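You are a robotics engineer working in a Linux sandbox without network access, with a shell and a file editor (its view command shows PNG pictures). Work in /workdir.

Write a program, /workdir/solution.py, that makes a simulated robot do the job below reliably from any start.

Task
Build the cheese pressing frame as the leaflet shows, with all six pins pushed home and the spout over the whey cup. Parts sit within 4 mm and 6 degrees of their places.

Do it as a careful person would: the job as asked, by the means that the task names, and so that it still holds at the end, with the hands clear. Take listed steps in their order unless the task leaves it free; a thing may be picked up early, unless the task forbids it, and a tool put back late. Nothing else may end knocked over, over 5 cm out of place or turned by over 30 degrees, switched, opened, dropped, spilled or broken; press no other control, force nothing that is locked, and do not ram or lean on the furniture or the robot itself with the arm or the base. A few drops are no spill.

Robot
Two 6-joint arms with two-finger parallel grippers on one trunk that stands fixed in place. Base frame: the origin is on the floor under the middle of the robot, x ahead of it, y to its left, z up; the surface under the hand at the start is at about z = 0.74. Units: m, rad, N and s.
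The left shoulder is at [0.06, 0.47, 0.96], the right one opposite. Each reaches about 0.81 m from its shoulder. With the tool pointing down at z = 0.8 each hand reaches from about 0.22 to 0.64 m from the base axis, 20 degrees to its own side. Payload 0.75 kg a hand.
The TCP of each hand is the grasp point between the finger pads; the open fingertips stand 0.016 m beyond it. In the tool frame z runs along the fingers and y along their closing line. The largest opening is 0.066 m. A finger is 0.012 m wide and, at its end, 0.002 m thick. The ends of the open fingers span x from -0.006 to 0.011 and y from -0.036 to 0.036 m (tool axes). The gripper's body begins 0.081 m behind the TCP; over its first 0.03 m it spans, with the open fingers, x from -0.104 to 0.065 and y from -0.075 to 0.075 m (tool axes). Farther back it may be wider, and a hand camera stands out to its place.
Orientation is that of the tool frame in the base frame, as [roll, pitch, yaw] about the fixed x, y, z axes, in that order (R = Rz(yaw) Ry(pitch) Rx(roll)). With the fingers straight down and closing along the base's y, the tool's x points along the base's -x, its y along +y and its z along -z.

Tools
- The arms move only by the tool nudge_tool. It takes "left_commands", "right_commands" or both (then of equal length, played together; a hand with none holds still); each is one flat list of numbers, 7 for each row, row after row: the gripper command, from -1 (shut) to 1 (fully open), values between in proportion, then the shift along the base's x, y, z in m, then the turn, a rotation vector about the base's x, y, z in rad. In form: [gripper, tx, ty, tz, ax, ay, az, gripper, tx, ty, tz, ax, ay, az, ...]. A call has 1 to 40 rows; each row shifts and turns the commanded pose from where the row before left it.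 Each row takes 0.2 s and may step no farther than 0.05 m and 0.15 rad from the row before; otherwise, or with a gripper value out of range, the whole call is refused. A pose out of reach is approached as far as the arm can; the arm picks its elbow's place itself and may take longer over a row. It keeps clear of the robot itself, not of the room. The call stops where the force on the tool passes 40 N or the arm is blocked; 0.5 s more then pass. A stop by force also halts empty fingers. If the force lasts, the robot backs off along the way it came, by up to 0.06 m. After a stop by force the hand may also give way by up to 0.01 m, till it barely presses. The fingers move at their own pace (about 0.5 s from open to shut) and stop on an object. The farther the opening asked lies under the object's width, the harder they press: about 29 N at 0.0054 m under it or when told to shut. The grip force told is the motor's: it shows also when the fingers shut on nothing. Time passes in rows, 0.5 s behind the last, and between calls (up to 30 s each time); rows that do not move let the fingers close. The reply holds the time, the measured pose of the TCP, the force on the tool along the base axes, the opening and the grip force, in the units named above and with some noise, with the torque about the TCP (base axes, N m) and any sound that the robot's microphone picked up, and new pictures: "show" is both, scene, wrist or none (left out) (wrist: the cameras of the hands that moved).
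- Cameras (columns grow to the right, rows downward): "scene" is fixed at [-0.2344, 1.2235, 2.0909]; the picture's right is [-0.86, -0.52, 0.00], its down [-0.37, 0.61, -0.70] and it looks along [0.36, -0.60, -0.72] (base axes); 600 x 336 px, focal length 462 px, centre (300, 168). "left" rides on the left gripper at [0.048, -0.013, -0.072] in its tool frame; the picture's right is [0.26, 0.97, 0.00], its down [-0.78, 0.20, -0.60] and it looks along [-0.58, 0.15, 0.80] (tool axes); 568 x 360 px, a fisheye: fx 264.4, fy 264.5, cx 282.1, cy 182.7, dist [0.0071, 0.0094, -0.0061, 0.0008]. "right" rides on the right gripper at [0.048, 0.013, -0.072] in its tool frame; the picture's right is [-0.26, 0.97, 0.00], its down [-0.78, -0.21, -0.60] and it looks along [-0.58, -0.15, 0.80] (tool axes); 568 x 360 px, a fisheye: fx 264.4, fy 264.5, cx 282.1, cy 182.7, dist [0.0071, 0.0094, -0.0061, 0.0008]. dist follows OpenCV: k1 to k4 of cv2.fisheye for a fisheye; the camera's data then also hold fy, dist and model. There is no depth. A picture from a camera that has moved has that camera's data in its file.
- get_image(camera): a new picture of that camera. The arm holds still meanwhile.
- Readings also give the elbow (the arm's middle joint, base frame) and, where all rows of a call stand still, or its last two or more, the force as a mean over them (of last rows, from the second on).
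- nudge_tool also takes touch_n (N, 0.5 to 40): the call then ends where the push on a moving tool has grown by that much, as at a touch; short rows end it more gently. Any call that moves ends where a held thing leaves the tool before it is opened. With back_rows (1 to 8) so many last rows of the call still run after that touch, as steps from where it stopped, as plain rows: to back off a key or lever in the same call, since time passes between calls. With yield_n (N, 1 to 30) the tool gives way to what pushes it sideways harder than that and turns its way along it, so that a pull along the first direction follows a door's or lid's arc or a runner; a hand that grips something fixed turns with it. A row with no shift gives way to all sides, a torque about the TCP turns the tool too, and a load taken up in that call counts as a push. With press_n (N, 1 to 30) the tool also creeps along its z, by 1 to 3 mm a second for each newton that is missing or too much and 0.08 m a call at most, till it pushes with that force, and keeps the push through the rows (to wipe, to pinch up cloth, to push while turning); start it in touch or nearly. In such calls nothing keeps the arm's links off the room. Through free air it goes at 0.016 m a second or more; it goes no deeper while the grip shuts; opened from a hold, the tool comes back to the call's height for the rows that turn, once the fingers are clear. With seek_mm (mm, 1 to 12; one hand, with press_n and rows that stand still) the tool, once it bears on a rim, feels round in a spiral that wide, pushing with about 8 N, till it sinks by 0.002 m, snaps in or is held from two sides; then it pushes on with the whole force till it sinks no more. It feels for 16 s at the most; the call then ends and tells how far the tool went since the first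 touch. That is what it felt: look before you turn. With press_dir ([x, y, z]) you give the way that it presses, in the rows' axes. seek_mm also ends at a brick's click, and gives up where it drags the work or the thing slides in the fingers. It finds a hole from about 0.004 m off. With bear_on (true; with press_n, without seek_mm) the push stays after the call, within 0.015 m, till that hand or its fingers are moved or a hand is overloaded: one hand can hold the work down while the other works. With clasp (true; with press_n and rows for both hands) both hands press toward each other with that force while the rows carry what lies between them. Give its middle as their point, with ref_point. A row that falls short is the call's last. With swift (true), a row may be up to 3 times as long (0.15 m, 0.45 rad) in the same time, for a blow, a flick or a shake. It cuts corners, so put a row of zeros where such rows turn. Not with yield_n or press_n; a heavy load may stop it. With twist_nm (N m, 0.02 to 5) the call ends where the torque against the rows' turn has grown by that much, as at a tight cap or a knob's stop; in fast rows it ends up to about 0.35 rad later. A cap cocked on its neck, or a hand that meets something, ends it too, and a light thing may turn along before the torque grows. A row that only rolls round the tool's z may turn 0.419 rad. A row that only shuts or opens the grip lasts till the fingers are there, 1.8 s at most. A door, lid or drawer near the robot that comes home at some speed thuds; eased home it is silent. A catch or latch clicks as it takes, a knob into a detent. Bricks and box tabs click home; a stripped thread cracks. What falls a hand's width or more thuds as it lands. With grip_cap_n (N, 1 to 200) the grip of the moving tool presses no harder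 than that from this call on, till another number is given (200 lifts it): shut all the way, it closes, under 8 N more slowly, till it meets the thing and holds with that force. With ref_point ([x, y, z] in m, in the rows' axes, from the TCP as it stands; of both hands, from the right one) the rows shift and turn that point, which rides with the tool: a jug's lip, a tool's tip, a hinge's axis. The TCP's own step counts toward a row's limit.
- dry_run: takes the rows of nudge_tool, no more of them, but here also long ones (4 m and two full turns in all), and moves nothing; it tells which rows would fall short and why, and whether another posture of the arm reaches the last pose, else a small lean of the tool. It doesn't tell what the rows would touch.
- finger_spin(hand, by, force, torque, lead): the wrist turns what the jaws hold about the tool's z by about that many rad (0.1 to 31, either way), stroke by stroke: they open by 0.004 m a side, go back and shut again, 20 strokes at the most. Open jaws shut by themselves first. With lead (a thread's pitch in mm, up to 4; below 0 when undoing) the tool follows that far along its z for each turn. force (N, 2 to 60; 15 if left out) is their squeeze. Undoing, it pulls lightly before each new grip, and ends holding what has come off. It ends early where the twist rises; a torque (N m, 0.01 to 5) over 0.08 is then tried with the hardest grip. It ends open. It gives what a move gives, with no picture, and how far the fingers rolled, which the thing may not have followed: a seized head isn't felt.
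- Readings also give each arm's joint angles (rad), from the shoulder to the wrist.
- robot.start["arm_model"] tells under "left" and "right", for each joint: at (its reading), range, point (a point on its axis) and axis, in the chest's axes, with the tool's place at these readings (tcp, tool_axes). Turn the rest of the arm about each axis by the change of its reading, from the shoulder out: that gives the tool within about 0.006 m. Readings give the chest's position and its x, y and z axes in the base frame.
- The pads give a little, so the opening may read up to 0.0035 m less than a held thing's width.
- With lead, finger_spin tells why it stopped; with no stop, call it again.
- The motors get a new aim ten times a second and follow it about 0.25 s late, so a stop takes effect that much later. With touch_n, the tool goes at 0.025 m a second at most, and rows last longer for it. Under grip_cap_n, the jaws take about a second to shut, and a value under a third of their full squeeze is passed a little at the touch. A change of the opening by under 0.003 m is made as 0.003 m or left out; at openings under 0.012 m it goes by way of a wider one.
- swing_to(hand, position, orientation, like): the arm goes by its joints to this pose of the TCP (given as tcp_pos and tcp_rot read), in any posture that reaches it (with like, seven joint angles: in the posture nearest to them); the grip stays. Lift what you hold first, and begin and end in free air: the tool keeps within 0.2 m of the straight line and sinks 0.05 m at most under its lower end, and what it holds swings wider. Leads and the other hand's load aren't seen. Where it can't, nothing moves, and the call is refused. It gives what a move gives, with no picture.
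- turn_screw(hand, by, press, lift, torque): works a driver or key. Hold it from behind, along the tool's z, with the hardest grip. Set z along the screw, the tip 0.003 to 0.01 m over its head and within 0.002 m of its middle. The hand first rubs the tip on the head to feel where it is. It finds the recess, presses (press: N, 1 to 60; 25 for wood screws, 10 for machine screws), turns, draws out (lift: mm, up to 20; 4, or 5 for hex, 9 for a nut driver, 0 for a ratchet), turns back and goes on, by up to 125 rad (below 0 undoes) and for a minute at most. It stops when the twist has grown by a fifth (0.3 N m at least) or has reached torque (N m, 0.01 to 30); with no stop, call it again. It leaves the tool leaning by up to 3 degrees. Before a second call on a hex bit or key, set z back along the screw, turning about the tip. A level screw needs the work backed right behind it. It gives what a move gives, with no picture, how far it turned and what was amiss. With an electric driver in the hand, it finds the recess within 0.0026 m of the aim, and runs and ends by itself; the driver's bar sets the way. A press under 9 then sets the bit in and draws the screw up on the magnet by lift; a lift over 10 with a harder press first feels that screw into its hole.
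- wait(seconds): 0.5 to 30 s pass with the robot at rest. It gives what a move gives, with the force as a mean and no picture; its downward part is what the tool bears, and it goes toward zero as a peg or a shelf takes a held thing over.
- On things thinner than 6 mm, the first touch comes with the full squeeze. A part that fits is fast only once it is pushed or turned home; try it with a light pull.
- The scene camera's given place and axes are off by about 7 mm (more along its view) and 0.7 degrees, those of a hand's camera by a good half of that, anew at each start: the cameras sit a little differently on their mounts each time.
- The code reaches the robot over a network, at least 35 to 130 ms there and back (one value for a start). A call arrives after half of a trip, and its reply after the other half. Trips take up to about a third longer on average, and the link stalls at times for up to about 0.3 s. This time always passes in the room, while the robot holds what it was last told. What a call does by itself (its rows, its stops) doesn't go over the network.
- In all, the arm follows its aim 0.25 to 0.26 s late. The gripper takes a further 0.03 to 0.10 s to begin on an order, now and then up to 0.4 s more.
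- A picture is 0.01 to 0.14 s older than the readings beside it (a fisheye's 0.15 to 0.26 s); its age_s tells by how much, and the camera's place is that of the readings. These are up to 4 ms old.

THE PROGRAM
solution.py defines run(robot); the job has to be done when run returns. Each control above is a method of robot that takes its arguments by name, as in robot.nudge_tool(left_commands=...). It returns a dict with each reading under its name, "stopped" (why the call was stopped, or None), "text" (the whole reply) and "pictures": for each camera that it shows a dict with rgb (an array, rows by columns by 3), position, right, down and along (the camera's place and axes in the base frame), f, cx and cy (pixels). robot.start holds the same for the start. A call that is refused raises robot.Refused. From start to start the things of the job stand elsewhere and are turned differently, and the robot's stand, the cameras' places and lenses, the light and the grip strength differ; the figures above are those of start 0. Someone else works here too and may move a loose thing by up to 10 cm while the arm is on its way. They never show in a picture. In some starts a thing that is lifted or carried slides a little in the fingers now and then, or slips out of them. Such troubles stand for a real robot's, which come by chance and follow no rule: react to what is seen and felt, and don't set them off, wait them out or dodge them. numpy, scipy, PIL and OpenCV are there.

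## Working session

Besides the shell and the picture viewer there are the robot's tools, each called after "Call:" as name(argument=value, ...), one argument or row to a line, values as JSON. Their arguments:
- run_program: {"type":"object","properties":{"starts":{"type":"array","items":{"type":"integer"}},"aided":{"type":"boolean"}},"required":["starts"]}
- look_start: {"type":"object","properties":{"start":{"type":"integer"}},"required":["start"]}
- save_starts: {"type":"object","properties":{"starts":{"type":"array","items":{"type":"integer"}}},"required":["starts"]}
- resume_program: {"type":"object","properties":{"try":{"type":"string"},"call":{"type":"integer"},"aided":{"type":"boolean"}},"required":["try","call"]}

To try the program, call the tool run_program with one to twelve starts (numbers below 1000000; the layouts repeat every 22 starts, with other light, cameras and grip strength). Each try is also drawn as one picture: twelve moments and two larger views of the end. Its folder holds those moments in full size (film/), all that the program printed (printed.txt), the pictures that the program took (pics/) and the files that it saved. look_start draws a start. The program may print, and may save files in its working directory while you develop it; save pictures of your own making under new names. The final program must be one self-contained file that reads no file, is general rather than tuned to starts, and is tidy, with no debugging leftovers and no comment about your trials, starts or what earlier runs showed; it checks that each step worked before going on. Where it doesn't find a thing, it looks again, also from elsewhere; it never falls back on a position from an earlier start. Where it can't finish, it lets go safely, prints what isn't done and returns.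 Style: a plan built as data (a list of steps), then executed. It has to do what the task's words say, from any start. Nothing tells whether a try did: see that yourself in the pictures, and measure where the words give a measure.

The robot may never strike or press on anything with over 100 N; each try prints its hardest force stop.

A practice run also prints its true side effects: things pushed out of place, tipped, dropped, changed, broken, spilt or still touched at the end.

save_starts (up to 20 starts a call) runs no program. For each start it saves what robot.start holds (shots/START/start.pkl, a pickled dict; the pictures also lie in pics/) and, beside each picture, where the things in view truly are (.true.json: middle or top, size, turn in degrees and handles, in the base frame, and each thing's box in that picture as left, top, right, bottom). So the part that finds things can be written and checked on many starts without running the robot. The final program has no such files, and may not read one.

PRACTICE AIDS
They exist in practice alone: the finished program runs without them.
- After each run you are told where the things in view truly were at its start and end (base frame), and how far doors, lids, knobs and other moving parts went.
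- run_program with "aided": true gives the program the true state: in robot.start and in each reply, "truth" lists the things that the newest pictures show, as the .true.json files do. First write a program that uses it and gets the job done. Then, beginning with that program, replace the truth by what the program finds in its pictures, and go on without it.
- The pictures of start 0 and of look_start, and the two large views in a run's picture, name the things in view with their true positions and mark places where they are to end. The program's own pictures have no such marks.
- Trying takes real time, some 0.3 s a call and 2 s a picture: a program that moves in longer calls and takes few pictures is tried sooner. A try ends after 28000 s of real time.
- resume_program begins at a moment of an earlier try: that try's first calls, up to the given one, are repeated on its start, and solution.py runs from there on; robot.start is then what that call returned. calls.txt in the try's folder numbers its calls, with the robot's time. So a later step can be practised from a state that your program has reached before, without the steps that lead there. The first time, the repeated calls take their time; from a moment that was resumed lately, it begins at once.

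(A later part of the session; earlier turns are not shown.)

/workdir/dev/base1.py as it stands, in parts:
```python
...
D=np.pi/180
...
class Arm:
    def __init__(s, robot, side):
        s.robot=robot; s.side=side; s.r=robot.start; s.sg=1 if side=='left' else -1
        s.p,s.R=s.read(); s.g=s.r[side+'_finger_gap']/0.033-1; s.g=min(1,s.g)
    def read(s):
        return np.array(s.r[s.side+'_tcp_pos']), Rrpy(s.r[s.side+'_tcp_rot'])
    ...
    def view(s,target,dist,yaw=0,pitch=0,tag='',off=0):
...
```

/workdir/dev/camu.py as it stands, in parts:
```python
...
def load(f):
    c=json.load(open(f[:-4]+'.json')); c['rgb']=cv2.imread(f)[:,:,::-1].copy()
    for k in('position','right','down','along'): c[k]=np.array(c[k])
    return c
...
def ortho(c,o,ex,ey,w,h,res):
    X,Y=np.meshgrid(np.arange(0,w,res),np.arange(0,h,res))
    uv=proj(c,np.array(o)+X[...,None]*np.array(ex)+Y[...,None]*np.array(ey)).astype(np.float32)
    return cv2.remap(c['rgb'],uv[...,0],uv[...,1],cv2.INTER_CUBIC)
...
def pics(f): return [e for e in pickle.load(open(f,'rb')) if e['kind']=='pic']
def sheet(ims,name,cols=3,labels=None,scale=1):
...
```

View /workdir/v/a.png

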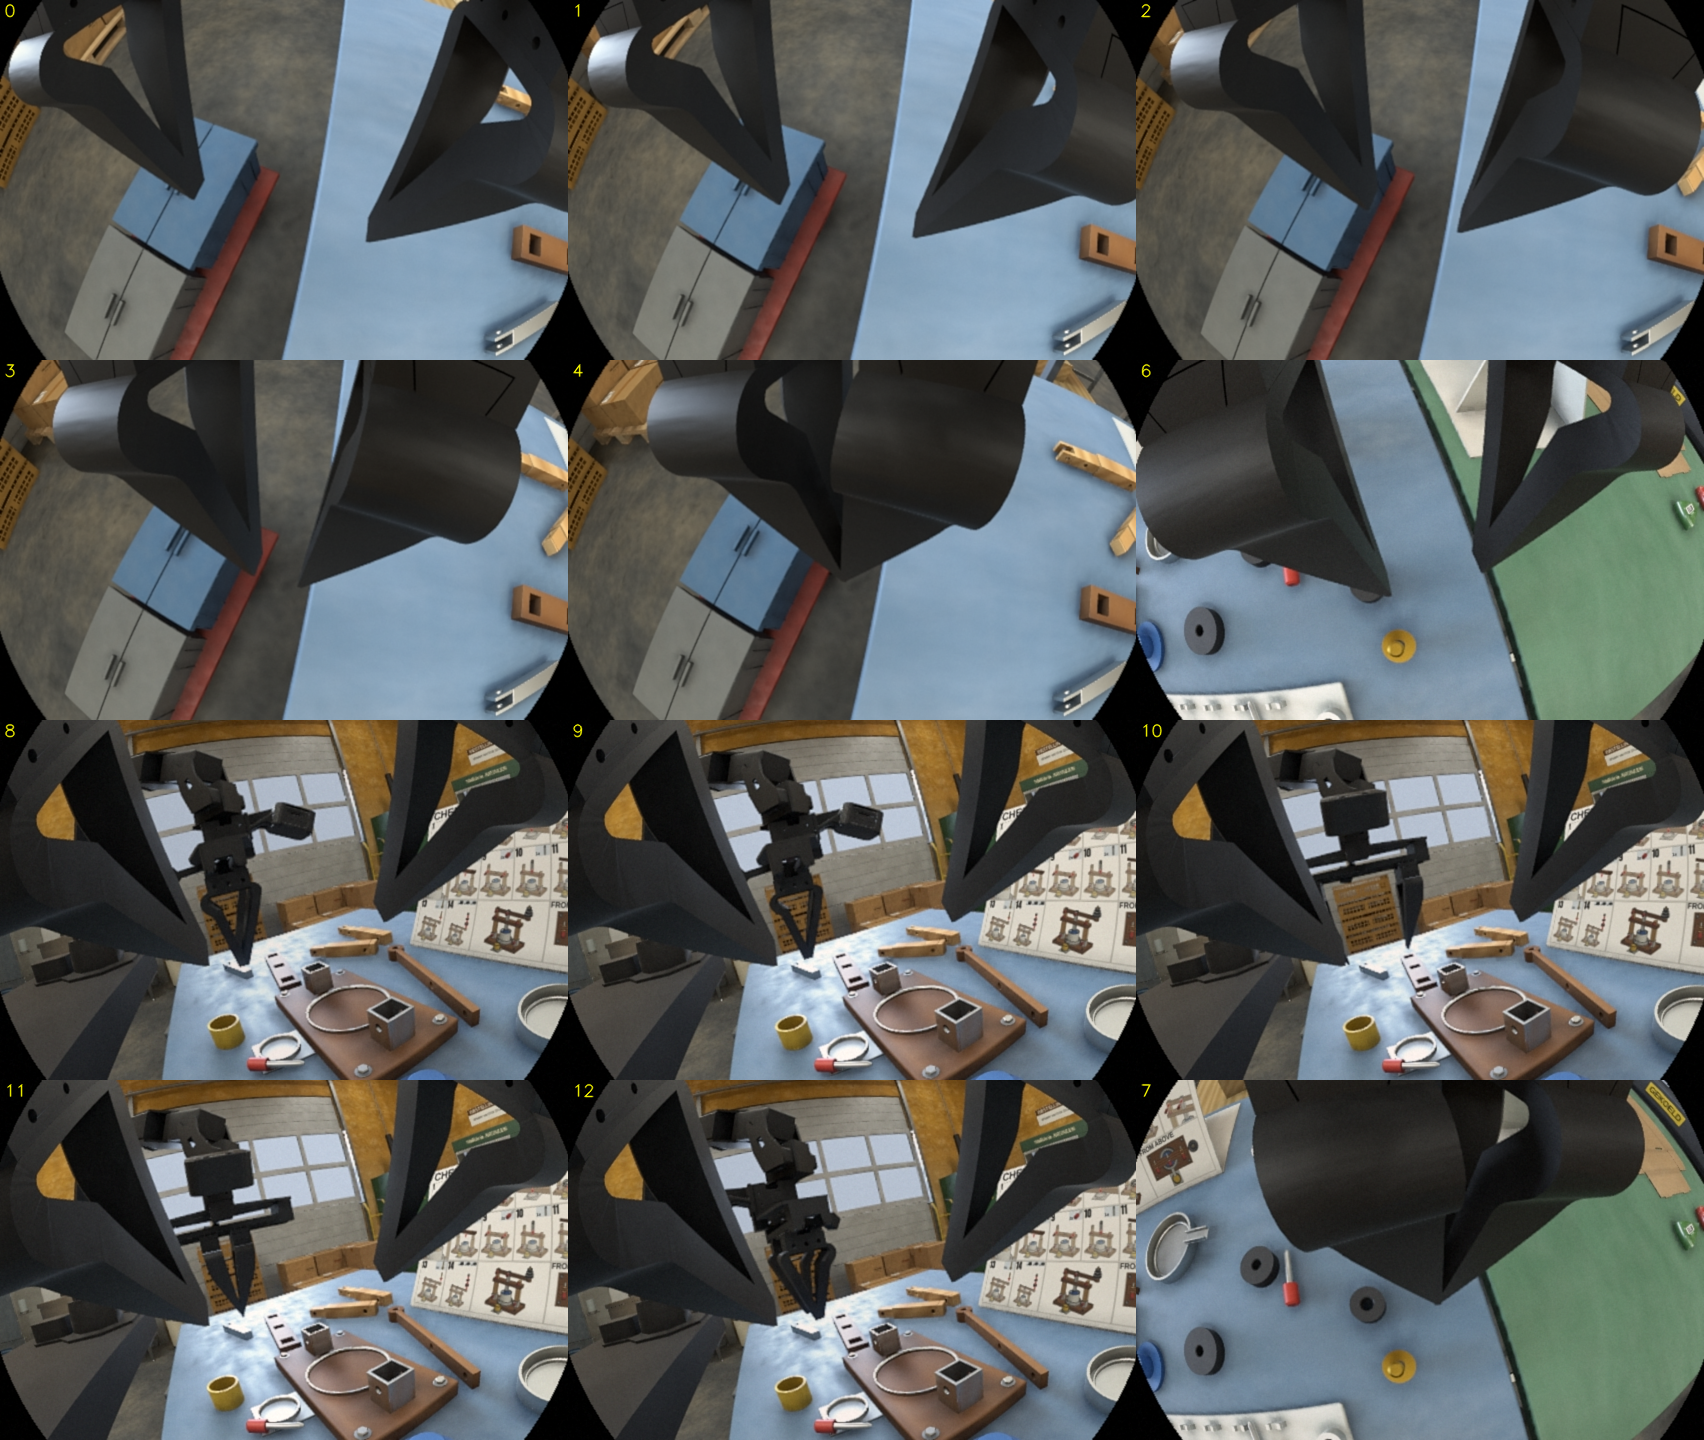

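```bash
cd /workdir; python3 -c "
import sys;sys.path.insert(0,'dev')
from camu import *
P=pics('runs/007_start3/log.pkl')
out=[]
for i,y in ((9,0.12),(10,0.12),(11,0.12),(12,0.12)):
    e=P[i]; p=np.array(e['r']['left_tcp_pos']); print(p,e['r']['left_tcp_rot'],e['pic']['position'])
    im=ortho(e['pic'],[p[0]-0.12,p[1],p[2]+0.24],[1,0,0],[0,0,-1],0.26,0.28,0.0006)
    im=(255*(im/255.)**0.5).astype(np.uint8).copy()
    for k in np.arange(0,0.28,0.02): cv2.line(im,(int(k/0.0006),0),(int(k/0.0006),8),(255,0,0),1);cv2.line(im,(0,int(k/0.0006)),(8,int(k/0.0006)),(255,0,0),1)
    cv2.circle(im,(200,400),3,(255,0,0),-1); out.append(im)
sheet(out,'v/a.png',4)
"
```

```text
[0.3784 0.1193 0.8791] [3.141, -0.002, -3.14] [ 0.3493 -0.1668  0.9399]
[0.3782 0.1196 0.8802] [-3.116, 0.0, 1.576] [ 0.3497 -0.1663  0.9404]
[0.3786 0.1199 0.8803] [-3.117, -0.002, 1.576] [ 0.3499 -0.1662  0.9404]
[0.3799 0.1221 0.88  ] [-3.112, 0.021, 0.19] [ 0.3501 -0.166   0.9404]
```

View /workdir/v/a.png

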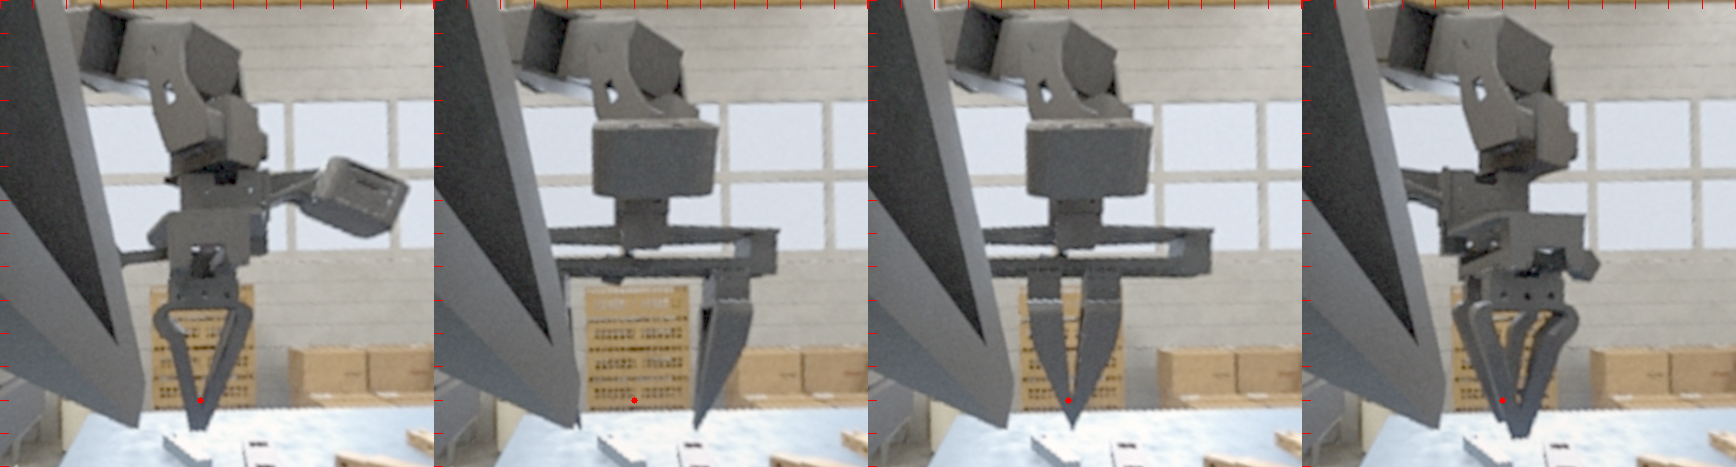

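```bash
cd /workdir
mkdir -p src; cat > src/a_geom.py <<'EOF'
"""Builds the cheese pressing frame with two arms, guided by the hand cameras.

The parts are known as shapes (edges and solids). Their edges are fitted to the pictures, which tells
where a part lies, where the hand truly is, and how a part sits in the fingers. The job is a list of
steps; for each one a planner picks an arm and a grip, and passes the part over the table to the other
arm where one grip cannot do both the picking and the fitting.
"""
import itertools
from dataclasses import dataclass, field

import cv2
import numpy as np
from scipy.spatial import cKDTree

MM = 1e-3
DEG = np.pi / 180
EX, EY, EZ = np.eye(3)
SIDES = ("left", "right")


# ---------------------------------------------------------------- frames

def unit(v):
    v = np.asarray(v, float)
    return v / (np.linalg.norm(v, axis=-1, keepdims=True) + 1e-12)


def turn(vector):
    """Rotation matrix of a rotation vector."""
    return cv2.Rodrigues(np.asarray(vector, float).reshape(3, 1))[0]


def turn_of(matrix):
    """Rotation vector of a rotation matrix."""
    axis = np.array([matrix[2, 1] - matrix[1, 2], matrix[0, 2] - matrix[2, 0], matrix[1, 0] - matrix[0, 1]]) / 2
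    sine, cosine = np.linalg.norm(axis), (np.trace(matrix) - 1) / 2
    if sine < 1e-7:
        return axis if cosine > 0 else cv2.Rodrigues(np.array(matrix))[0].ravel()
    return axis / sine * np.arctan2(sine, cosine)


def rx(a):
    c, s = np.cos(a), np.sin(a)
    return np.array([[1, 0, 0], [0, c, -s], [0, s, c]])


def ry(a):
    c, s = np.cos(a), np.sin(a)
    return np.array([[c, 0, s], [0, 1, 0], [-s, 0, c]])


def rz(a):
    c, s = np.cos(a), np.sin(a)
    return np.array([[c, -s, 0], [s, c, 0], [0, 0, 1]])


def frame(position=(0, 0, 0), rotation=np.eye(3)):
    pose = np.eye(4)
    pose[:3, :3], pose[:3, 3] = rotation, position
    return pose


def inverse(pose):
    return frame(-pose[:3, :3].T @ pose[:3, 3], pose[:3, :3].T)


def carry(pose, points):
    return np.asarray(points) @ pose[:3, :3].T + pose[:3, 3]


def shifted(pose, by):
    return frame(pose[:3, 3] + by, pose[:3, :3])


def nudged(pose, step):
    """The pose shifted by step[:3] and turned by step[3:] about its own origin, in the outer axes."""
    return frame(pose[:3, 3] + step[:3], turn(step[3:]) @ pose[:3, :3])


def step_to(start, goal):
    """The step that nudged() needs to get from one pose to another."""
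    return np.concatenate([goal[:3, 3] - start[:3, 3], turn_of(goal[:3, :3] @ start[:3, :3].T)])


def spread(shift, angle, axes=np.eye(3)):
    """Covariance of a step, from standard deviations along and about the given axes (columns)."""
    cov = np.zeros((6, 6))
    cov[:3, :3] = axes @ np.diag(np.broadcast_to(shift, 3) ** 2) @ axes.T
    cov[3:, 3:] = axes @ np.diag(np.broadcast_to(angle, 3) ** 2) @ axes.T
    return cov


def across(axis):
    """Two unit vectors at right angles to an axis and to each other."""
    first = unit(np.cross(axis, EX if abs(axis[0]) < 0.9 else EY))
    return first, np.cross(axis, first)


def heading(vector):
    return np.arctan2(vector[1], vector[0])


def wrap(angle):
    return (angle + np.pi) % (2 * np.pi) - np.pi


DOWN = np.diag([-1.0, 1.0, -1.0])
EOF
cat > src/b_shape.py <<'EOF'


# ---------------------------------------------------------------- shapes

class Shape:
    """The edges and solids of a rigid thing in its own frame. It is described in mm and kept in m."""

    def __init__(self, spacing=2.0):
        self.spacing = spacing
        self.points, self.tangents = np.zeros((0, 3)), np.zeros((0, 3))
        self.boxes, self.tubes, self.rounds = [], [], []

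    def _add(self, points, tangents):
        self.points = np.vstack([self.points, points * MM])
        self.tangents = np.vstack([self.tangents, np.broadcast_to(tangents, points.shape)])

    def _stations(self, length):
        count = max(1, round(length / self.spacing))
        return ((np.arange(count) + 0.5) / count)[:, None]

    def line(self, a, b):
        a, b = np.array(a, float), np.array(b, float)
        self._add(a + (b - a) * self._stations(np.linalg.norm(b - a)), unit(b - a))

    def square(self, half_x, half_y, z, x=0.0, y=0.0):
        corners = [(x + i * half_x, y + j * half_y, z) for i, j in ((1, 1), (-1, 1), (-1, -1), (1, -1))]
        for k in range(4):
            self.line(corners[k - 1], corners[k])
        return corners

    def prism(self, low, high):
        """The edges of an upright prism or frustum between two squares, given as for square()."""
        for a, b in zip(self.square(*low), self.square(*high)):
            self.line(a, b)

    def circle(self, centre, axis, radius):
        u, v = across(np.array(axis, float))
        angle = 2 * np.pi * self._stations(max(2 * np.pi * radius, 16 * self.spacing))
        self._add(centre + radius * (np.cos(angle) * u + np.sin(angle) * v), np.cos(angle) * v - np.sin(angle) * u)

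    def solid(self, half_x, half_y, z0, z1, x=0.0, y=0.0):
        self.boxes.append((np.array([x, y, (z0 + z1) / 2]) * MM, np.array([half_x, half_y, (z1 - z0) / 2]) * MM))

    def box(self, half_x, half_y, z0, z1, x=0.0, y=0.0):
        self.solid(half_x, half_y, z0, z1, x, y)
        self.prism((half_x, half_y, z0, x, y), (half_x, half_y, z1, x, y))

    def outline(self, a, b, radius_a, radius_b):
        """A cylinder or cone, whose two outlines depend on where it is seen from."""
        a, b = np.array(a, float), np.array(b, float)
        along = self._stations(np.linalg.norm(b - a))
        self.rounds.append(((a + (b - a) * along) * MM, unit(b - a), (radius_a + (radius_b - radius_a) * along) * MM))

    def tube(self, a, b, radius, bore=0.0, ends=(True, True), sides=True):
        a, b = np.array(a, float), np.array(b, float)
        axis = unit(b - a)
        self.tubes.append(((a + b) / 2 * MM, axis, np.linalg.norm(b - a) / 2 * MM, radius * MM, bore * MM))
        if sides:
            self.outline(a, b, radius, radius)
        for end, shown in zip((a, b), ends):
            for r in (radius, bore):
                if shown and r:
                    self.circle(end, axis, r)

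    def disc(self, z0, z1, radius, bore=0.0, x=0.0, y=0.0, **options):
        self.tube((x, y, z0), (x, y, z1), radius, bore, **options)

    def edges(self, eye):
        """Points and tangents of all edges and outlines as seen from an eye, hidden ones included."""
        points, tangents = [self.points], [self.tangents]
        for centres, axis, radii in self.rounds:
            offset = eye - centres
            offset -= (offset @ axis)[:, None] * axis
            ratio = np.clip(radii / (np.linalg.norm(offset, axis=1, keepdims=True) + 1e-9), 0, 1)
            towards = unit(offset)
            for sign in (1, -1):
                points.append(centres + radii * (ratio * towards + sign * np.sqrt(1 - ratio ** 2) * np.cross(axis, towards)))
                tangents.append(np.broadcast_to(axis, centres.shape))
        return np.vstack(points), np.vstack(tangents)

    def hides(self, eye, points, margin=-0.25 * MM):
        """Which points this shape, grown by the margin, hides from the eye."""
        rays = points - eye
        rays = np.where(np.abs(rays) < 1e-9, 1e-9, rays)
        far = 1 - (0.3 * MM + 2 * max(margin, 0)) / np.linalg.norm(rays, axis=1)
        hidden = np.zeros(len(points), bool)
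        for centre, half in self.boxes:
            a, b = (centre - half - margin - eye) / rays, (centre + half + margin - eye) / rays
            hidden |= np.maximum(np.minimum(a, b).max(1), 0) < np.minimum(np.maximum(a, b).min(1), far)
        for centre, axis, half, radius, bore in self.tubes:
            height, rise = (eye - centre) @ axis, rays @ axis + 1e-12
            offset, flat = eye - centre - height * axis, rays - rise[:, None] * axis
            length = (flat ** 2).sum(1) + 1e-18
            nearest = -(flat @ offset) / length
            miss = offset @ offset - nearest ** 2 * length
            a, b = (-half - margin - height) / rise, (half + margin - height) / rise
            reach = np.sqrt(np.maximum((radius + margin) ** 2 - miss, 0) / length)
            enter = np.maximum(np.maximum(np.minimum(a, b), nearest - reach), 0)
            leave = np.minimum(np.minimum(np.maximum(a, b), nearest + reach), far)
            hit = enter < leave
            if bore:
                reach = np.sqrt(np.maximum((bore - margin) ** 2 - miss, 0) / length)
                hit &= (enter < nearest - reach) | (leave > nearest + reach)
            hidden |= hit
        return hidden

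    def distance(self, points):
        """Signed distance from each point to the solids."""
        best = np.full(len(points), np.inf)
        for centre, half in self.boxes:
            out = np.abs(points - centre) - half
            best = np.minimum(best, np.linalg.norm(np.maximum(out, 0), axis=1) + np.minimum(out.max(1), 0))
        for centre, axis, half, radius, bore in self.tubes:
            offset = points - centre
            height = offset @ axis
            r = np.sqrt(np.maximum((offset ** 2).sum(1) - height ** 2, 0))
            side, end = np.maximum(r - radius, bore - r) if bore else r - radius, np.abs(height) - half
            best = np.minimum(best, np.hypot(np.maximum(side, 0), np.maximum(end, 0)) + np.minimum(np.maximum(side, end), 0))
        return best
EOF
cat > src/d_view.py <<'EOF'


# ---------------------------------------------------------------- pictures

class View:
    """A picture with its lens, the supposed pose of its camera, and the edges found in it."""

    BINS = 8

    def __init__(self, picture):
        self.rgb = np.asarray(picture["rgb"])[..., :3].astype(np.float32)
        self.height, self.width = self.rgb.shape[:2]
        self.focal = np.array([picture["f"], picture.get("fy", picture["f"])], float)
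        self.centre = np.array([picture["cx"], picture["cy"]], float)
        self.dist = np.array(picture["dist"], float) if picture.get("model") == "fisheye" else None
        u, _, v = np.linalg.svd(np.array([picture["right"], picture["down"], picture["along"]], float).T)
        self.pose = frame(picture["position"], u @ v)
        self.smooth = cv2.GaussianBlur(self.rgb, (0, 0), 0.6)
        self.free = np.zeros((self.height, self.width), np.uint8)
        self.free[2:-2, 2:-2] = 1
        if self.dist is not None:
            rows, columns = np.indices(self.free.shape)
            self.free[np.hypot(columns - self.centre[0], rows - self.centre[1]) > 0.48 * self.width] = 0
        self._chamfer = None

    def pixels(self, points):
        """Pixel positions of points given in the camera's frame."""
        points = np.asarray(points, float)
        if self.dist is None:
            return points[..., :2] / np.maximum(points[..., 2:], 1e-6) * self.focal + self.centre
        r = np.hypot(points[..., 0], points[..., 1]) + 1e-12
        angle = np.arctan2(r, points[..., 2])
        square, (a, b, c, d) = np.minimum(angle ** 2, 2.0), self.dist
        bent = angle * (1 + square * (a + square * (b + square * (c + square * d))))
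        return points[..., :2] * (bent / r)[..., None] * self.focal + self.centre

    def project(self, points):
        return self.pixels(carry(inverse(self.pose), points))

    def rays(self, pixels):
        flat = (np.asarray(pixels, float) - self.centre) / self.focal
        r = np.linalg.norm(flat, axis=-1, keepdims=True) + 1e-12
        angle = np.arctan(r)
        if self.dist is not None:
            angle, (a, b, c, d) = r, self.dist
            for _ in range(6):
                square = angle ** 2
                angle = r / (1 + square * (a + square * (b + square * (c + square * d))))
        return np.concatenate([flat / r * np.sin(angle), np.cos(angle)], -1) @ self.pose[:3, :3].T

    def on_level(self, pixels, z):
        rays = self.rays(pixels)
        return self.pose[:3, 3] + rays * ((z - self.pose[2, 3]) / np.minimum(rays[..., 2:], -1e-3))

    def lookup(self, image, pixels):
        index = np.rint(pixels).astype(int)
        return image[np.clip(index[..., 1], 0, self.height - 1), np.clip(index[..., 0], 0, self.width - 1)]

    def shows(self, pixels):
        return self.lookup(self.free, pixels) > 0

    def chamfer(self):
        """For each direction of an edge's normal, the distance of every pixel to such an edge."""
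        if self._chamfer is None:
            soft = cv2.GaussianBlur(self.rgb, (0, 0), 1.0)
            gx, gy = cv2.Sobel(soft, -1, 1, 0) / 8, cv2.Sobel(soft, -1, 0, 1) / 8
            xx, yy, xy = (gx * gx).sum(2), (gy * gy).sum(2), (gx * gy).sum(2)
            angle = np.arctan2(2 * xy, xx - yy) / 2
            size = 16 * np.sqrt((xx + yy + np.hypot(xx - yy, 2 * xy)) / 2)
            edge = cv2.Canny((size * np.cos(angle)).astype(np.int16), (size * np.sin(angle)).astype(np.int16),
                             16 * 3.0, 16 * 6.0, L2gradient=True) > 0
            maps = []
            for k in range(self.BINS):
                fits = np.abs(wrap(2 * (angle - k * np.pi / self.BINS))) < 2 * 22 * DEG
                maps.append(cv2.distanceTransform(1 - (edge & fits).astype(np.uint8), cv2.DIST_L2, 5))
            self._chamfer = np.array(maps)
        return self._chamfer

    def edge_offsets(self, pixels, normals, reach):
        """Along each normal, the offset of the likeliest edge within about the reach, and its strength."""
        steps = np.arange(-np.ceil(2 * reach + 2), np.ceil(2 * reach + 2) + 0.25, 0.5)
        tangents = normals[:, ::-1] * [1, -1]
        profile = 0
        for aside in (-1.2, 0, 1.2):
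            at = ((pixels + aside * tangents)[:, None] + steps[:, None] * normals[:, None]).astype(np.float32)
            profile = profile + cv2.remap(self.smooth, at[..., 0], at[..., 1], cv2.INTER_CUBIC,
                                          borderMode=cv2.BORDER_REPLICATE) / 3
        slope = np.linalg.norm(profile[:, 2:] - profile[:, :-2], axis=2)
        left, middle, right = slope[:, :-2], slope[:, 1:-1], slope[:, 2:]
        offsets = steps[2:-2] + 0.25 * np.clip((right - left) / (2 * middle - left - right + 1e-6), -1, 1)
        strength = np.where((middle >= left) & (middle > right), middle ** 2 / (middle ** 2 + 7.0 ** 2), 0)
        best = np.argmax(strength * np.sqrt(middle) * np.exp(-0.5 * (offsets / reach) ** 2), axis=1)
        index = np.arange(len(pixels))
        return offsets[index, best], strength[index, best]


@dataclass(eq=False)
class Body:
    """A shape at a pose in the base frame."""
    shape: Shape
    pose: np.ndarray


@dataclass
class Trace:
    """The visible edges of a body in a view."""
    points: np.ndarray      # in the body's frame
    pixels: np.ndarray
    normals: np.ndarray
    slopes: np.ndarray      # pixel motion for a motion of the point in the base frame
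    weights: np.ndarray

    def motion(self, world, origin):
        """Pixel motion for a step (shift and turn about the origin) of the points."""
        return np.concatenate([self.slopes, np.cross((world - origin)[:, None], self.slopes)], axis=2)


def visible(view, body, screens=()):
    """Points, tangents and pixels of the body's edges that nothing hides from the camera."""
    eye = view.pose[:3, 3]
    own_eye = carry(inverse(body.pose), eye)
    points, tangents = body.shape.edges(own_eye)
    pixels = view.project(carry(body.pose, points))
    keep = view.shows(pixels)
    keep[keep] = ~body.shape.hides(own_eye, points[keep])
    for screen in screens:
        if screen is not body and keep.any():
            to_screen = inverse(screen.pose)
            keep[keep] = ~screen.shape.hides(carry(to_screen, eye), carry(to_screen @ body.pose, points[keep]), 0.1 * MM)
    return points[keep], tangents[keep], pixels[keep]


def trace(view, body, screens=()):
    points, tangents, pixels = visible(view, body, screens)
    world = carry(body.pose, points)
    slopes = np.stack([view.project(world + 1e-5 * axis) - pixels for axis in np.eye(3)], axis=2) / 1e-5
    along = np.einsum("nij,nj->ni", slopes, tangents @ body.pose[:3, :3].T)
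    normals = unit(along[:, ::-1] * [1, -1])
    weights = np.minimum(np.linalg.norm(along, axis=1) * body.shape.spacing * MM / 3, 1)
    if len(points) > 1:
        i, j = cKDTree(pixels).query_pairs(4.0, output_type="ndarray").T
        apart = np.abs(((pixels[i] - pixels[j]) * normals[i]).sum(1))
        crowded = (np.abs((normals[i] * normals[j]).sum(1)) > 0.95) & (apart > 0.5) & (apart < 2.5)
        weights[np.union1d(i[crowded], j[crowded])] *= 0.25
    return Trace(points, pixels, normals, slopes, weights)


def search(view, edges, motion, cov, rng, tries=1500):
    """The step, drawn from a prior, that lays traced edges best onto those of the picture, and its score."""
    pick = rng.choice(len(edges.weights), min(220, len(edges.weights)), replace=False)
    pixels, motion, weights = edges.pixels[pick], motion[pick], edges.weights[pick] + 0.05
    bins = np.rint(np.arctan2(*edges.normals[pick].T[::-1]) / np.pi * View.BINS).astype(int) % View.BINS
    chamfer = view.chamfer()
    metric = np.einsum("nia,nib->ab", motion, motion) / len(pick)
    precision = np.linalg.inv(cov)
    width = max(np.sqrt(np.trace(metric @ cov)) / 3.5, 1.0)
    steps = rng.standard_normal((tries, len(cov))) @ np.linalg.cholesky(cov).T * 1.3
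    steps[0] = 0
    while True:
        at = np.rint(pixels + np.einsum("nia,ha->hni", motion, steps, optimize=True)).astype(int)
        columns, rows = np.clip(at[..., 0], 0, view.width - 1), np.clip(at[..., 1], 0, view.height - 1)
        close = np.where(view.free[rows, columns] > 0, np.exp(-0.5 * (chamfer[bins, rows, columns] / width) ** 2), 0.3)
        scores = close @ weights / weights.sum() - 0.004 * ((steps @ precision) * steps).sum(1)
        order = np.argsort(-scores)
        if width < 0.9:
            return steps[order[0]], scores[order[0]]
        best = steps[order[:tries // 40]]
        jitter = np.linalg.cholesky(np.linalg.inv(precision + 3 * metric / width ** 2))
        steps = np.vstack([best, best[rng.integers(len(best), size=tries // 2)]
                           + rng.standard_normal((tries // 2, len(cov))) @ jitter.T])
        width *= 0.72


def measure(view, edges, reach):
    """Offsets of the picture's edges from the traced ones, with weights that shut out stray matches."""
    offsets, strength = view.edge_offsets(edges.pixels, edges.normals, reach)
    return offsets, edges.weights * strength / (1 + (offsets / (0.6 * reach)) ** 2) ** 2


def agreement(view, edges):
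    """The share of the traced edges that the picture shows."""
    if not len(edges.weights):
        return 0.0
    offsets, strength = view.edge_offsets(edges.pixels, edges.normals, 1.0)
    return float((edges.weights * strength * np.exp(-0.5 * (offsets / 1.0) ** 2)).sum() / edges.weights.sum())
EOF
```

```text
(no output)
```

```bash
cd /workdir; cat > dev/core.py <<'EOF'
# loads the source files into one namespace
import glob,sys,os
sys.path.insert(0,'/workdir/dev')
for _f in sorted(glob.glob('/workdir/src/*.py')):
    exec(compile(open(_f).read(),_f,'exec'),globals())
import pickle,json,time
from camu import pics,sheet
np.set_printoptions(precision=4, suppress=True, linewidth=170)
def tcp_of(r,side):
    a=r[side+'_tcp_rot']; return frame(r[side+'_tcp_pos'],rz(a[2])@ry(a[1])@rx(a[0]))
def draw(view,bodies,screens=(),scale=2,crop=None,gamma=1,flip=True):
    im=cv2.resize((255*(view.rgb/255)**gamma).astype(np.uint8),None,fx=scale,fy=scale,interpolation=cv2.INTER_CUBIC)
    for k,b in enumerate(bodies):
        _,_,px=visible(view,b,screens)
        for u,v in (px+0.5)*scale-0.5:
            cv2.circle(im,(int(u*16),int(v*16)),12,[(0,255,0),(255,0,255),(0,255,255)][k%3],-1,cv2.LINE_AA,4)
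    if crop is not None:
        x,y,w,h=[int(c*scale) for c in crop]; x=int(np.clip(x,0,im.shape[1]-w)); y=int(np.clip(y,0,im.shape[0]-h)); im=im[y:y+h,x:x+w]
    return im[::-1,::-1] if flip else im
EOF
cat > dev/ba.py <<'EOF'
from core import *
class BA:
    """dims: dict name->[value,sigma]; makers: kind->fn(dims); things: name->(kind,pose,cov); obs: list of dict(view,cam key,items=[(thing,extra pose)])"""
    def __init__(s,dims,makers):
        s.dims=dims; s.d0={k:v[0] for k,v in dims.items()}; s.makers=makers; s.cams={}; s.things={}; s.obs=[]
    def shapes(s,over={}):
        d={k:v[0] for k,v in s.dims.items()}; d.update(over)
        return {k:m(d) for k,m in s.makers.items()}
    def bodies(s,o,sh=None):
        sh=sh or s.shapes()
        return [Body(sh[s.things[t]['kind']],X@s.things[t]['pose']) for t,X in o['items']]
    def step(s,reach,free_dims=True,sig=0.6):
        names=[k for k,v in s.dims.items() if v[1]>0 and free_dims]
        ci={k:len(names)+6*i for i,k in enumerate(s.cams)}; ti={k:len(names)+6*len(ci)+6*i for i,k in enumerate(s.things)}
        n=len(names)+6*len(ci)+6*len(ti); H=np.zeros((n,n)); g=np.zeros(n)
        sh=s.shapes(); eps=1e-4; alt={}
        for k in names:
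            a=s.shapes({k:s.dims[k][0]+eps}); 
            alt[k]={kk:v for kk,v in a.items() if not(v.points.shape==sh[kk].points.shape and np.array_equal(v.points,sh[kk].points) and all(x[0].shape==y[0].shape and np.array_equal(x[0],y[0]) and np.array_equal(x[2],y[2]) for x,y in zip(v.rounds,sh[kk].rounds)))}
        tot=[];
        for o in s.obs:
            v=o['view']; v.pose=s.cams[o['cam']]['pose']; B=s.bodies(o,sh); o['ag']=[]
            for (t,X),b in zip(o['items'],B):
                if t in o.get('skip',()): continue
                e=trace(v,b,B)
                if len(e.points)<8: continue
                off,w=measure(v,e,reach); w=w/sig**2*o.get('w',1)
                world=carry(b.pose,e.points); J=np.zeros((len(w),n))
                J[:,ci[o['cam']]:ci[o['cam']]+6]=-np.einsum('ni,nia->na',e.normals,e.motion(world,v.pose[:3,3]))
                J[:,ti[t]:ti[t]+6]=np.einsum('ni,nia->na',e.normals,e.motion(world,b.pose[:3,3]))
                eye=carry(inverse(b.pose),v.pose[:3,3]); allp=b.shape.edges(eye)[0]; idx=cKDTree(allp).query(e.points)[1]
                kind=s.things[t]['kind']; ns=np.einsum('ni,nij->nj',e.normals,e.slopes)
                for j,k in enumerate(names):
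                    if kind in alt[k]:
                        p2=alt[k][kind].edges(eye)[0]
                        if p2.shape==allp.shape: J[:,j]=(((p2[idx]-e.points)/eps@b.pose[:3,:3].T)*ns).sum(1)
                H+=J.T@(J*w[:,None]); g+=J.T@(w*off); tot.append(((w*off**2).sum(),w.sum())); o['ag'].append((t,len(w),round(agreement(v,e),2)))
        for j,k in enumerate(names):
            p=1/s.dims[k][1]**2; H[j,j]+=p; g[j]+=p*(s.d0[k]-s.dims[k][0])
        for D,I in((s.cams,ci),(s.things,ti)):
            for k,c in D.items():
                i=I[k]; p=np.linalg.inv(c['cov']); H[i:i+6,i:i+6]+=p; g[i:i+6]+=p@step_to(c['pose'],c['prior'])
        x=np.linalg.solve(H,g); s.C=np.linalg.inv(H); s.sd={k:np.sqrt(s.C[j,j]) for j,k in enumerate(names)}
        for j,k in enumerate(names): s.dims[k][0]+=x[j]
        for D,I in((s.cams,ci),(s.things,ti)):
            for k,c in D.items(): c['pose']=nudged(c['pose'],x[I[k]:I[k]+6]); c['sd']=np.sqrt(np.diag(s.C)[I[k]:I[k]+6])
        tot=np.array(tot).sum(0); return np.sqrt(tot[0]/tot[1])
    def coarse(s,cam,cov,rng):
        os_=[o for o in s.obs if o['cam']==cam]; o=os_[0]; v=o['view']; v.pose=s.cams[cam]['pose']; B=s.bodies(o)
        E=[(trace(v,b,B),b) for (t,X),b in zip(o['items'],B) if t not in o.get('skip',())]
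        M=np.vstack([-e.motion(carry(b.pose,e.points),v.pose[:3,3]) for e,b in E])
        e=Trace(*[np.concatenate([getattr(e,f) for e,b in E]) for f in('points','pixels','normals','slopes','weights')])
        x,sc=search(v,e,M,cov,rng,3000); s.cams[cam]['pose']=nudged(v.pose,x); return sc
    def report(s): print(' '.join(f"{k}={v[0]:.2f}({s.sd.get(k,0):.2f})" for k,v in s.dims.items()))
EOF
cat > dev/fing.py <<'EOF'
from ba import *
dims=dict(tipz=[16,0],tipx=[6,1],tipt=[2,1],ax=[20,5],ay=[2,3],cx=[20,5],cy=[21,5],dx=[20,5],dy=[2,3],tipxa=[6,1])
def finger(d,s):
    f=Shape(1.5); zk=-30
    f.line((-d['tipxa'],0,d['tipz']),(-d['ax'],s*d['ay'],zk))
    f.line((-d['tipxa'],0,d['tipz']),(d['tipx'],0,d['tipz']))
    f.line((d['tipx'],s*d['tipt'],d['tipz']),(d['cx'],s*d['cy'],zk))
    return f
ba=BA(dims,dict(p=lambda d:finger(d,1),m=lambda d:finger(d,-1)))
for k in 'pm': ba.things[k]=dict(kind=k,pose=np.eye(4),prior=np.eye(4),cov=spread(1e-6,1e-6))
def add(key,pic,r,side):
    v=View(pic); T=inverse(tcp_of(r,side))@v.pose; gap=r[side+'_finger_gap']
    ba.cams.setdefault(key,dict(pose=T,prior=T,cov=spread(2.5*MM,0.3*DEG)))
    ba.obs.append(dict(view=v,cam=key,items=[('p',frame([0,gap/2,0])),('m',frame([0,-gap/2,0]))],gap=gap,w=1))
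P=pics('runs/007_start3/log.pkl')
for i in (0,1,2,5,6,8): add('3'+P[i]['side'],P[i]['pic'],P[i]['r'],P[i]['side'])
P=pics('runs/005_start17/log.pkl')
for i in (13,19,37,46): add('17'+P[i]['side'],P[i]['pic'],P[i]['r'],P[i]['side'])
for st in range(20):
    d=pickle.load(open(f'shots/{st}/start.pkl','rb'))
    for side in SIDES: add(f'{st}{side}',d['pictures'][side],d,side)
rng=np.random.default_rng(0)
print(ba.cams['0left']['prior'],ba.cams['0right']['prior'])
for rep in range(2):
    print(np.round([ba.coarse(k,spread(2.5*MM/(1+rep),0.3*DEG),rng) for k in ba.cams],2))
    for reach in (6,4,3,3,2,2,1.5,1.2): e=ba.step(reach)
    print(e); ba.report()
X=np.array([step_to(c['prior'],c['pose']) for c in ba.cams.values()])*[1e3,1e3,1e3,57,57,57]
print(X.mean(0),X.std(0),np.abs(X).max(0)); print(ba.cams['5left']['sd']*1e3)
print(np.round([np.mean([a[2] for a in o['ag']]) for o in ba.obs],2))
I=[0,2,4,6,8,12]
for i in I: ba.obs[i]['view'].pose=ba.cams[ba.obs[i]['cam']]['pose']
sheet([draw(ba.obs[i]['view'],ba.bodies(ba.obs[i]),scale=1.5,gamma=0.6) for i in I],'v/a.png',2)
EOF
time python3 dev/fing.py
```

```text
[[ 0.2559 -0.7753 -0.5774  0.0483]
 [ 0.9667  0.2057  0.1522 -0.0124]
 [ 0.0008 -0.5972  0.8021 -0.0722]
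 [ 0.      0.      0.      1.    ]] [[-0.2551 -0.776  -0.5769  0.0485]
 [ 0.9669 -0.2045 -0.1524  0.0128]
 [ 0.0003 -0.5967  0.8025 -0.0709]
 [ 0.      0.      0.      1.    ]]
[0.29 0.24 0.26 0.28 0.35 0.34 0.37 0.34 0.34 0.36 0.35 0.38 0.41 0.32 0.4  0.38 0.31 0.37 0.29 0.36 0.38 0.37 0.38 0.38 0.25 0.35 0.41 0.41 0.33 0.29 0.36 0.39 0.29
 0.35 0.32 0.35 0.36 0.23 0.34 0.3 ]
0.274578388169872
tipz=16.00(0.00) tipx=7.92(0.36) tipt=5.38(0.30) ax=19.96(0.38) ay=4.04(0.08) cx=21.53(0.35) cy=14.38(0.28) dx=20.00(5.00) dy=2.00(3.00) tipxa=4.50(0.35)
[0.52 0.56 0.5  0.69 0.54 0.46 0.53 0.72 0.56 0.75 0.57 0.75 0.57 0.53 0.57 0.71 0.53 0.68 0.48 0.72 0.64 0.67 0.53 0.72 0.49 0.62 0.69 0.51 0.7  0.4  0.7  0.69 0.41
 0.7  0.49 0.55 0.48 0.49 0.67 0.62]
0.20686003807134132
tipz=16.00(0.00) tipx=8.38(0.36) tipt=3.06(0.29) ax=20.29(0.38) ay=4.33(0.08) cx=18.28(0.36) cy=21.09(0.42) dx=20.00(5.00) dy=2.00(3.00) tipxa=4.37(0.35)
[-0.6133 -0.4984 -0.0224 -0.0752 -0.0172 -0.0115] [2.4969 2.4771 3.7873 0.2314 0.2358 0.6871] [ 5.2353  6.1478 10.1623  0.7059  0.5483  2.5119]
[0.3904 0.346  0.2241 2.6344 2.9904 2.4064]
[0.54 0.55 0.5  0.64 0.31 0.63 0.6  0.6  0.86 0.83 0.7  0.58 0.54 0.86 0.63 0.87 0.61 0.66 0.64 0.87 0.62 0.86 0.64 0.85 0.68 0.83 0.55 0.86 0.88 0.86 0.6  0.86 0.62
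 0.85 0.85 0.58 0.86 0.65 0.86 0.85 0.56 0.88 0.6  0.55 0.63 0.84 0.56 0.66 0.84 0.84]
real	0m7.984s
user	0m13.632s
sys	0m0.811s
```

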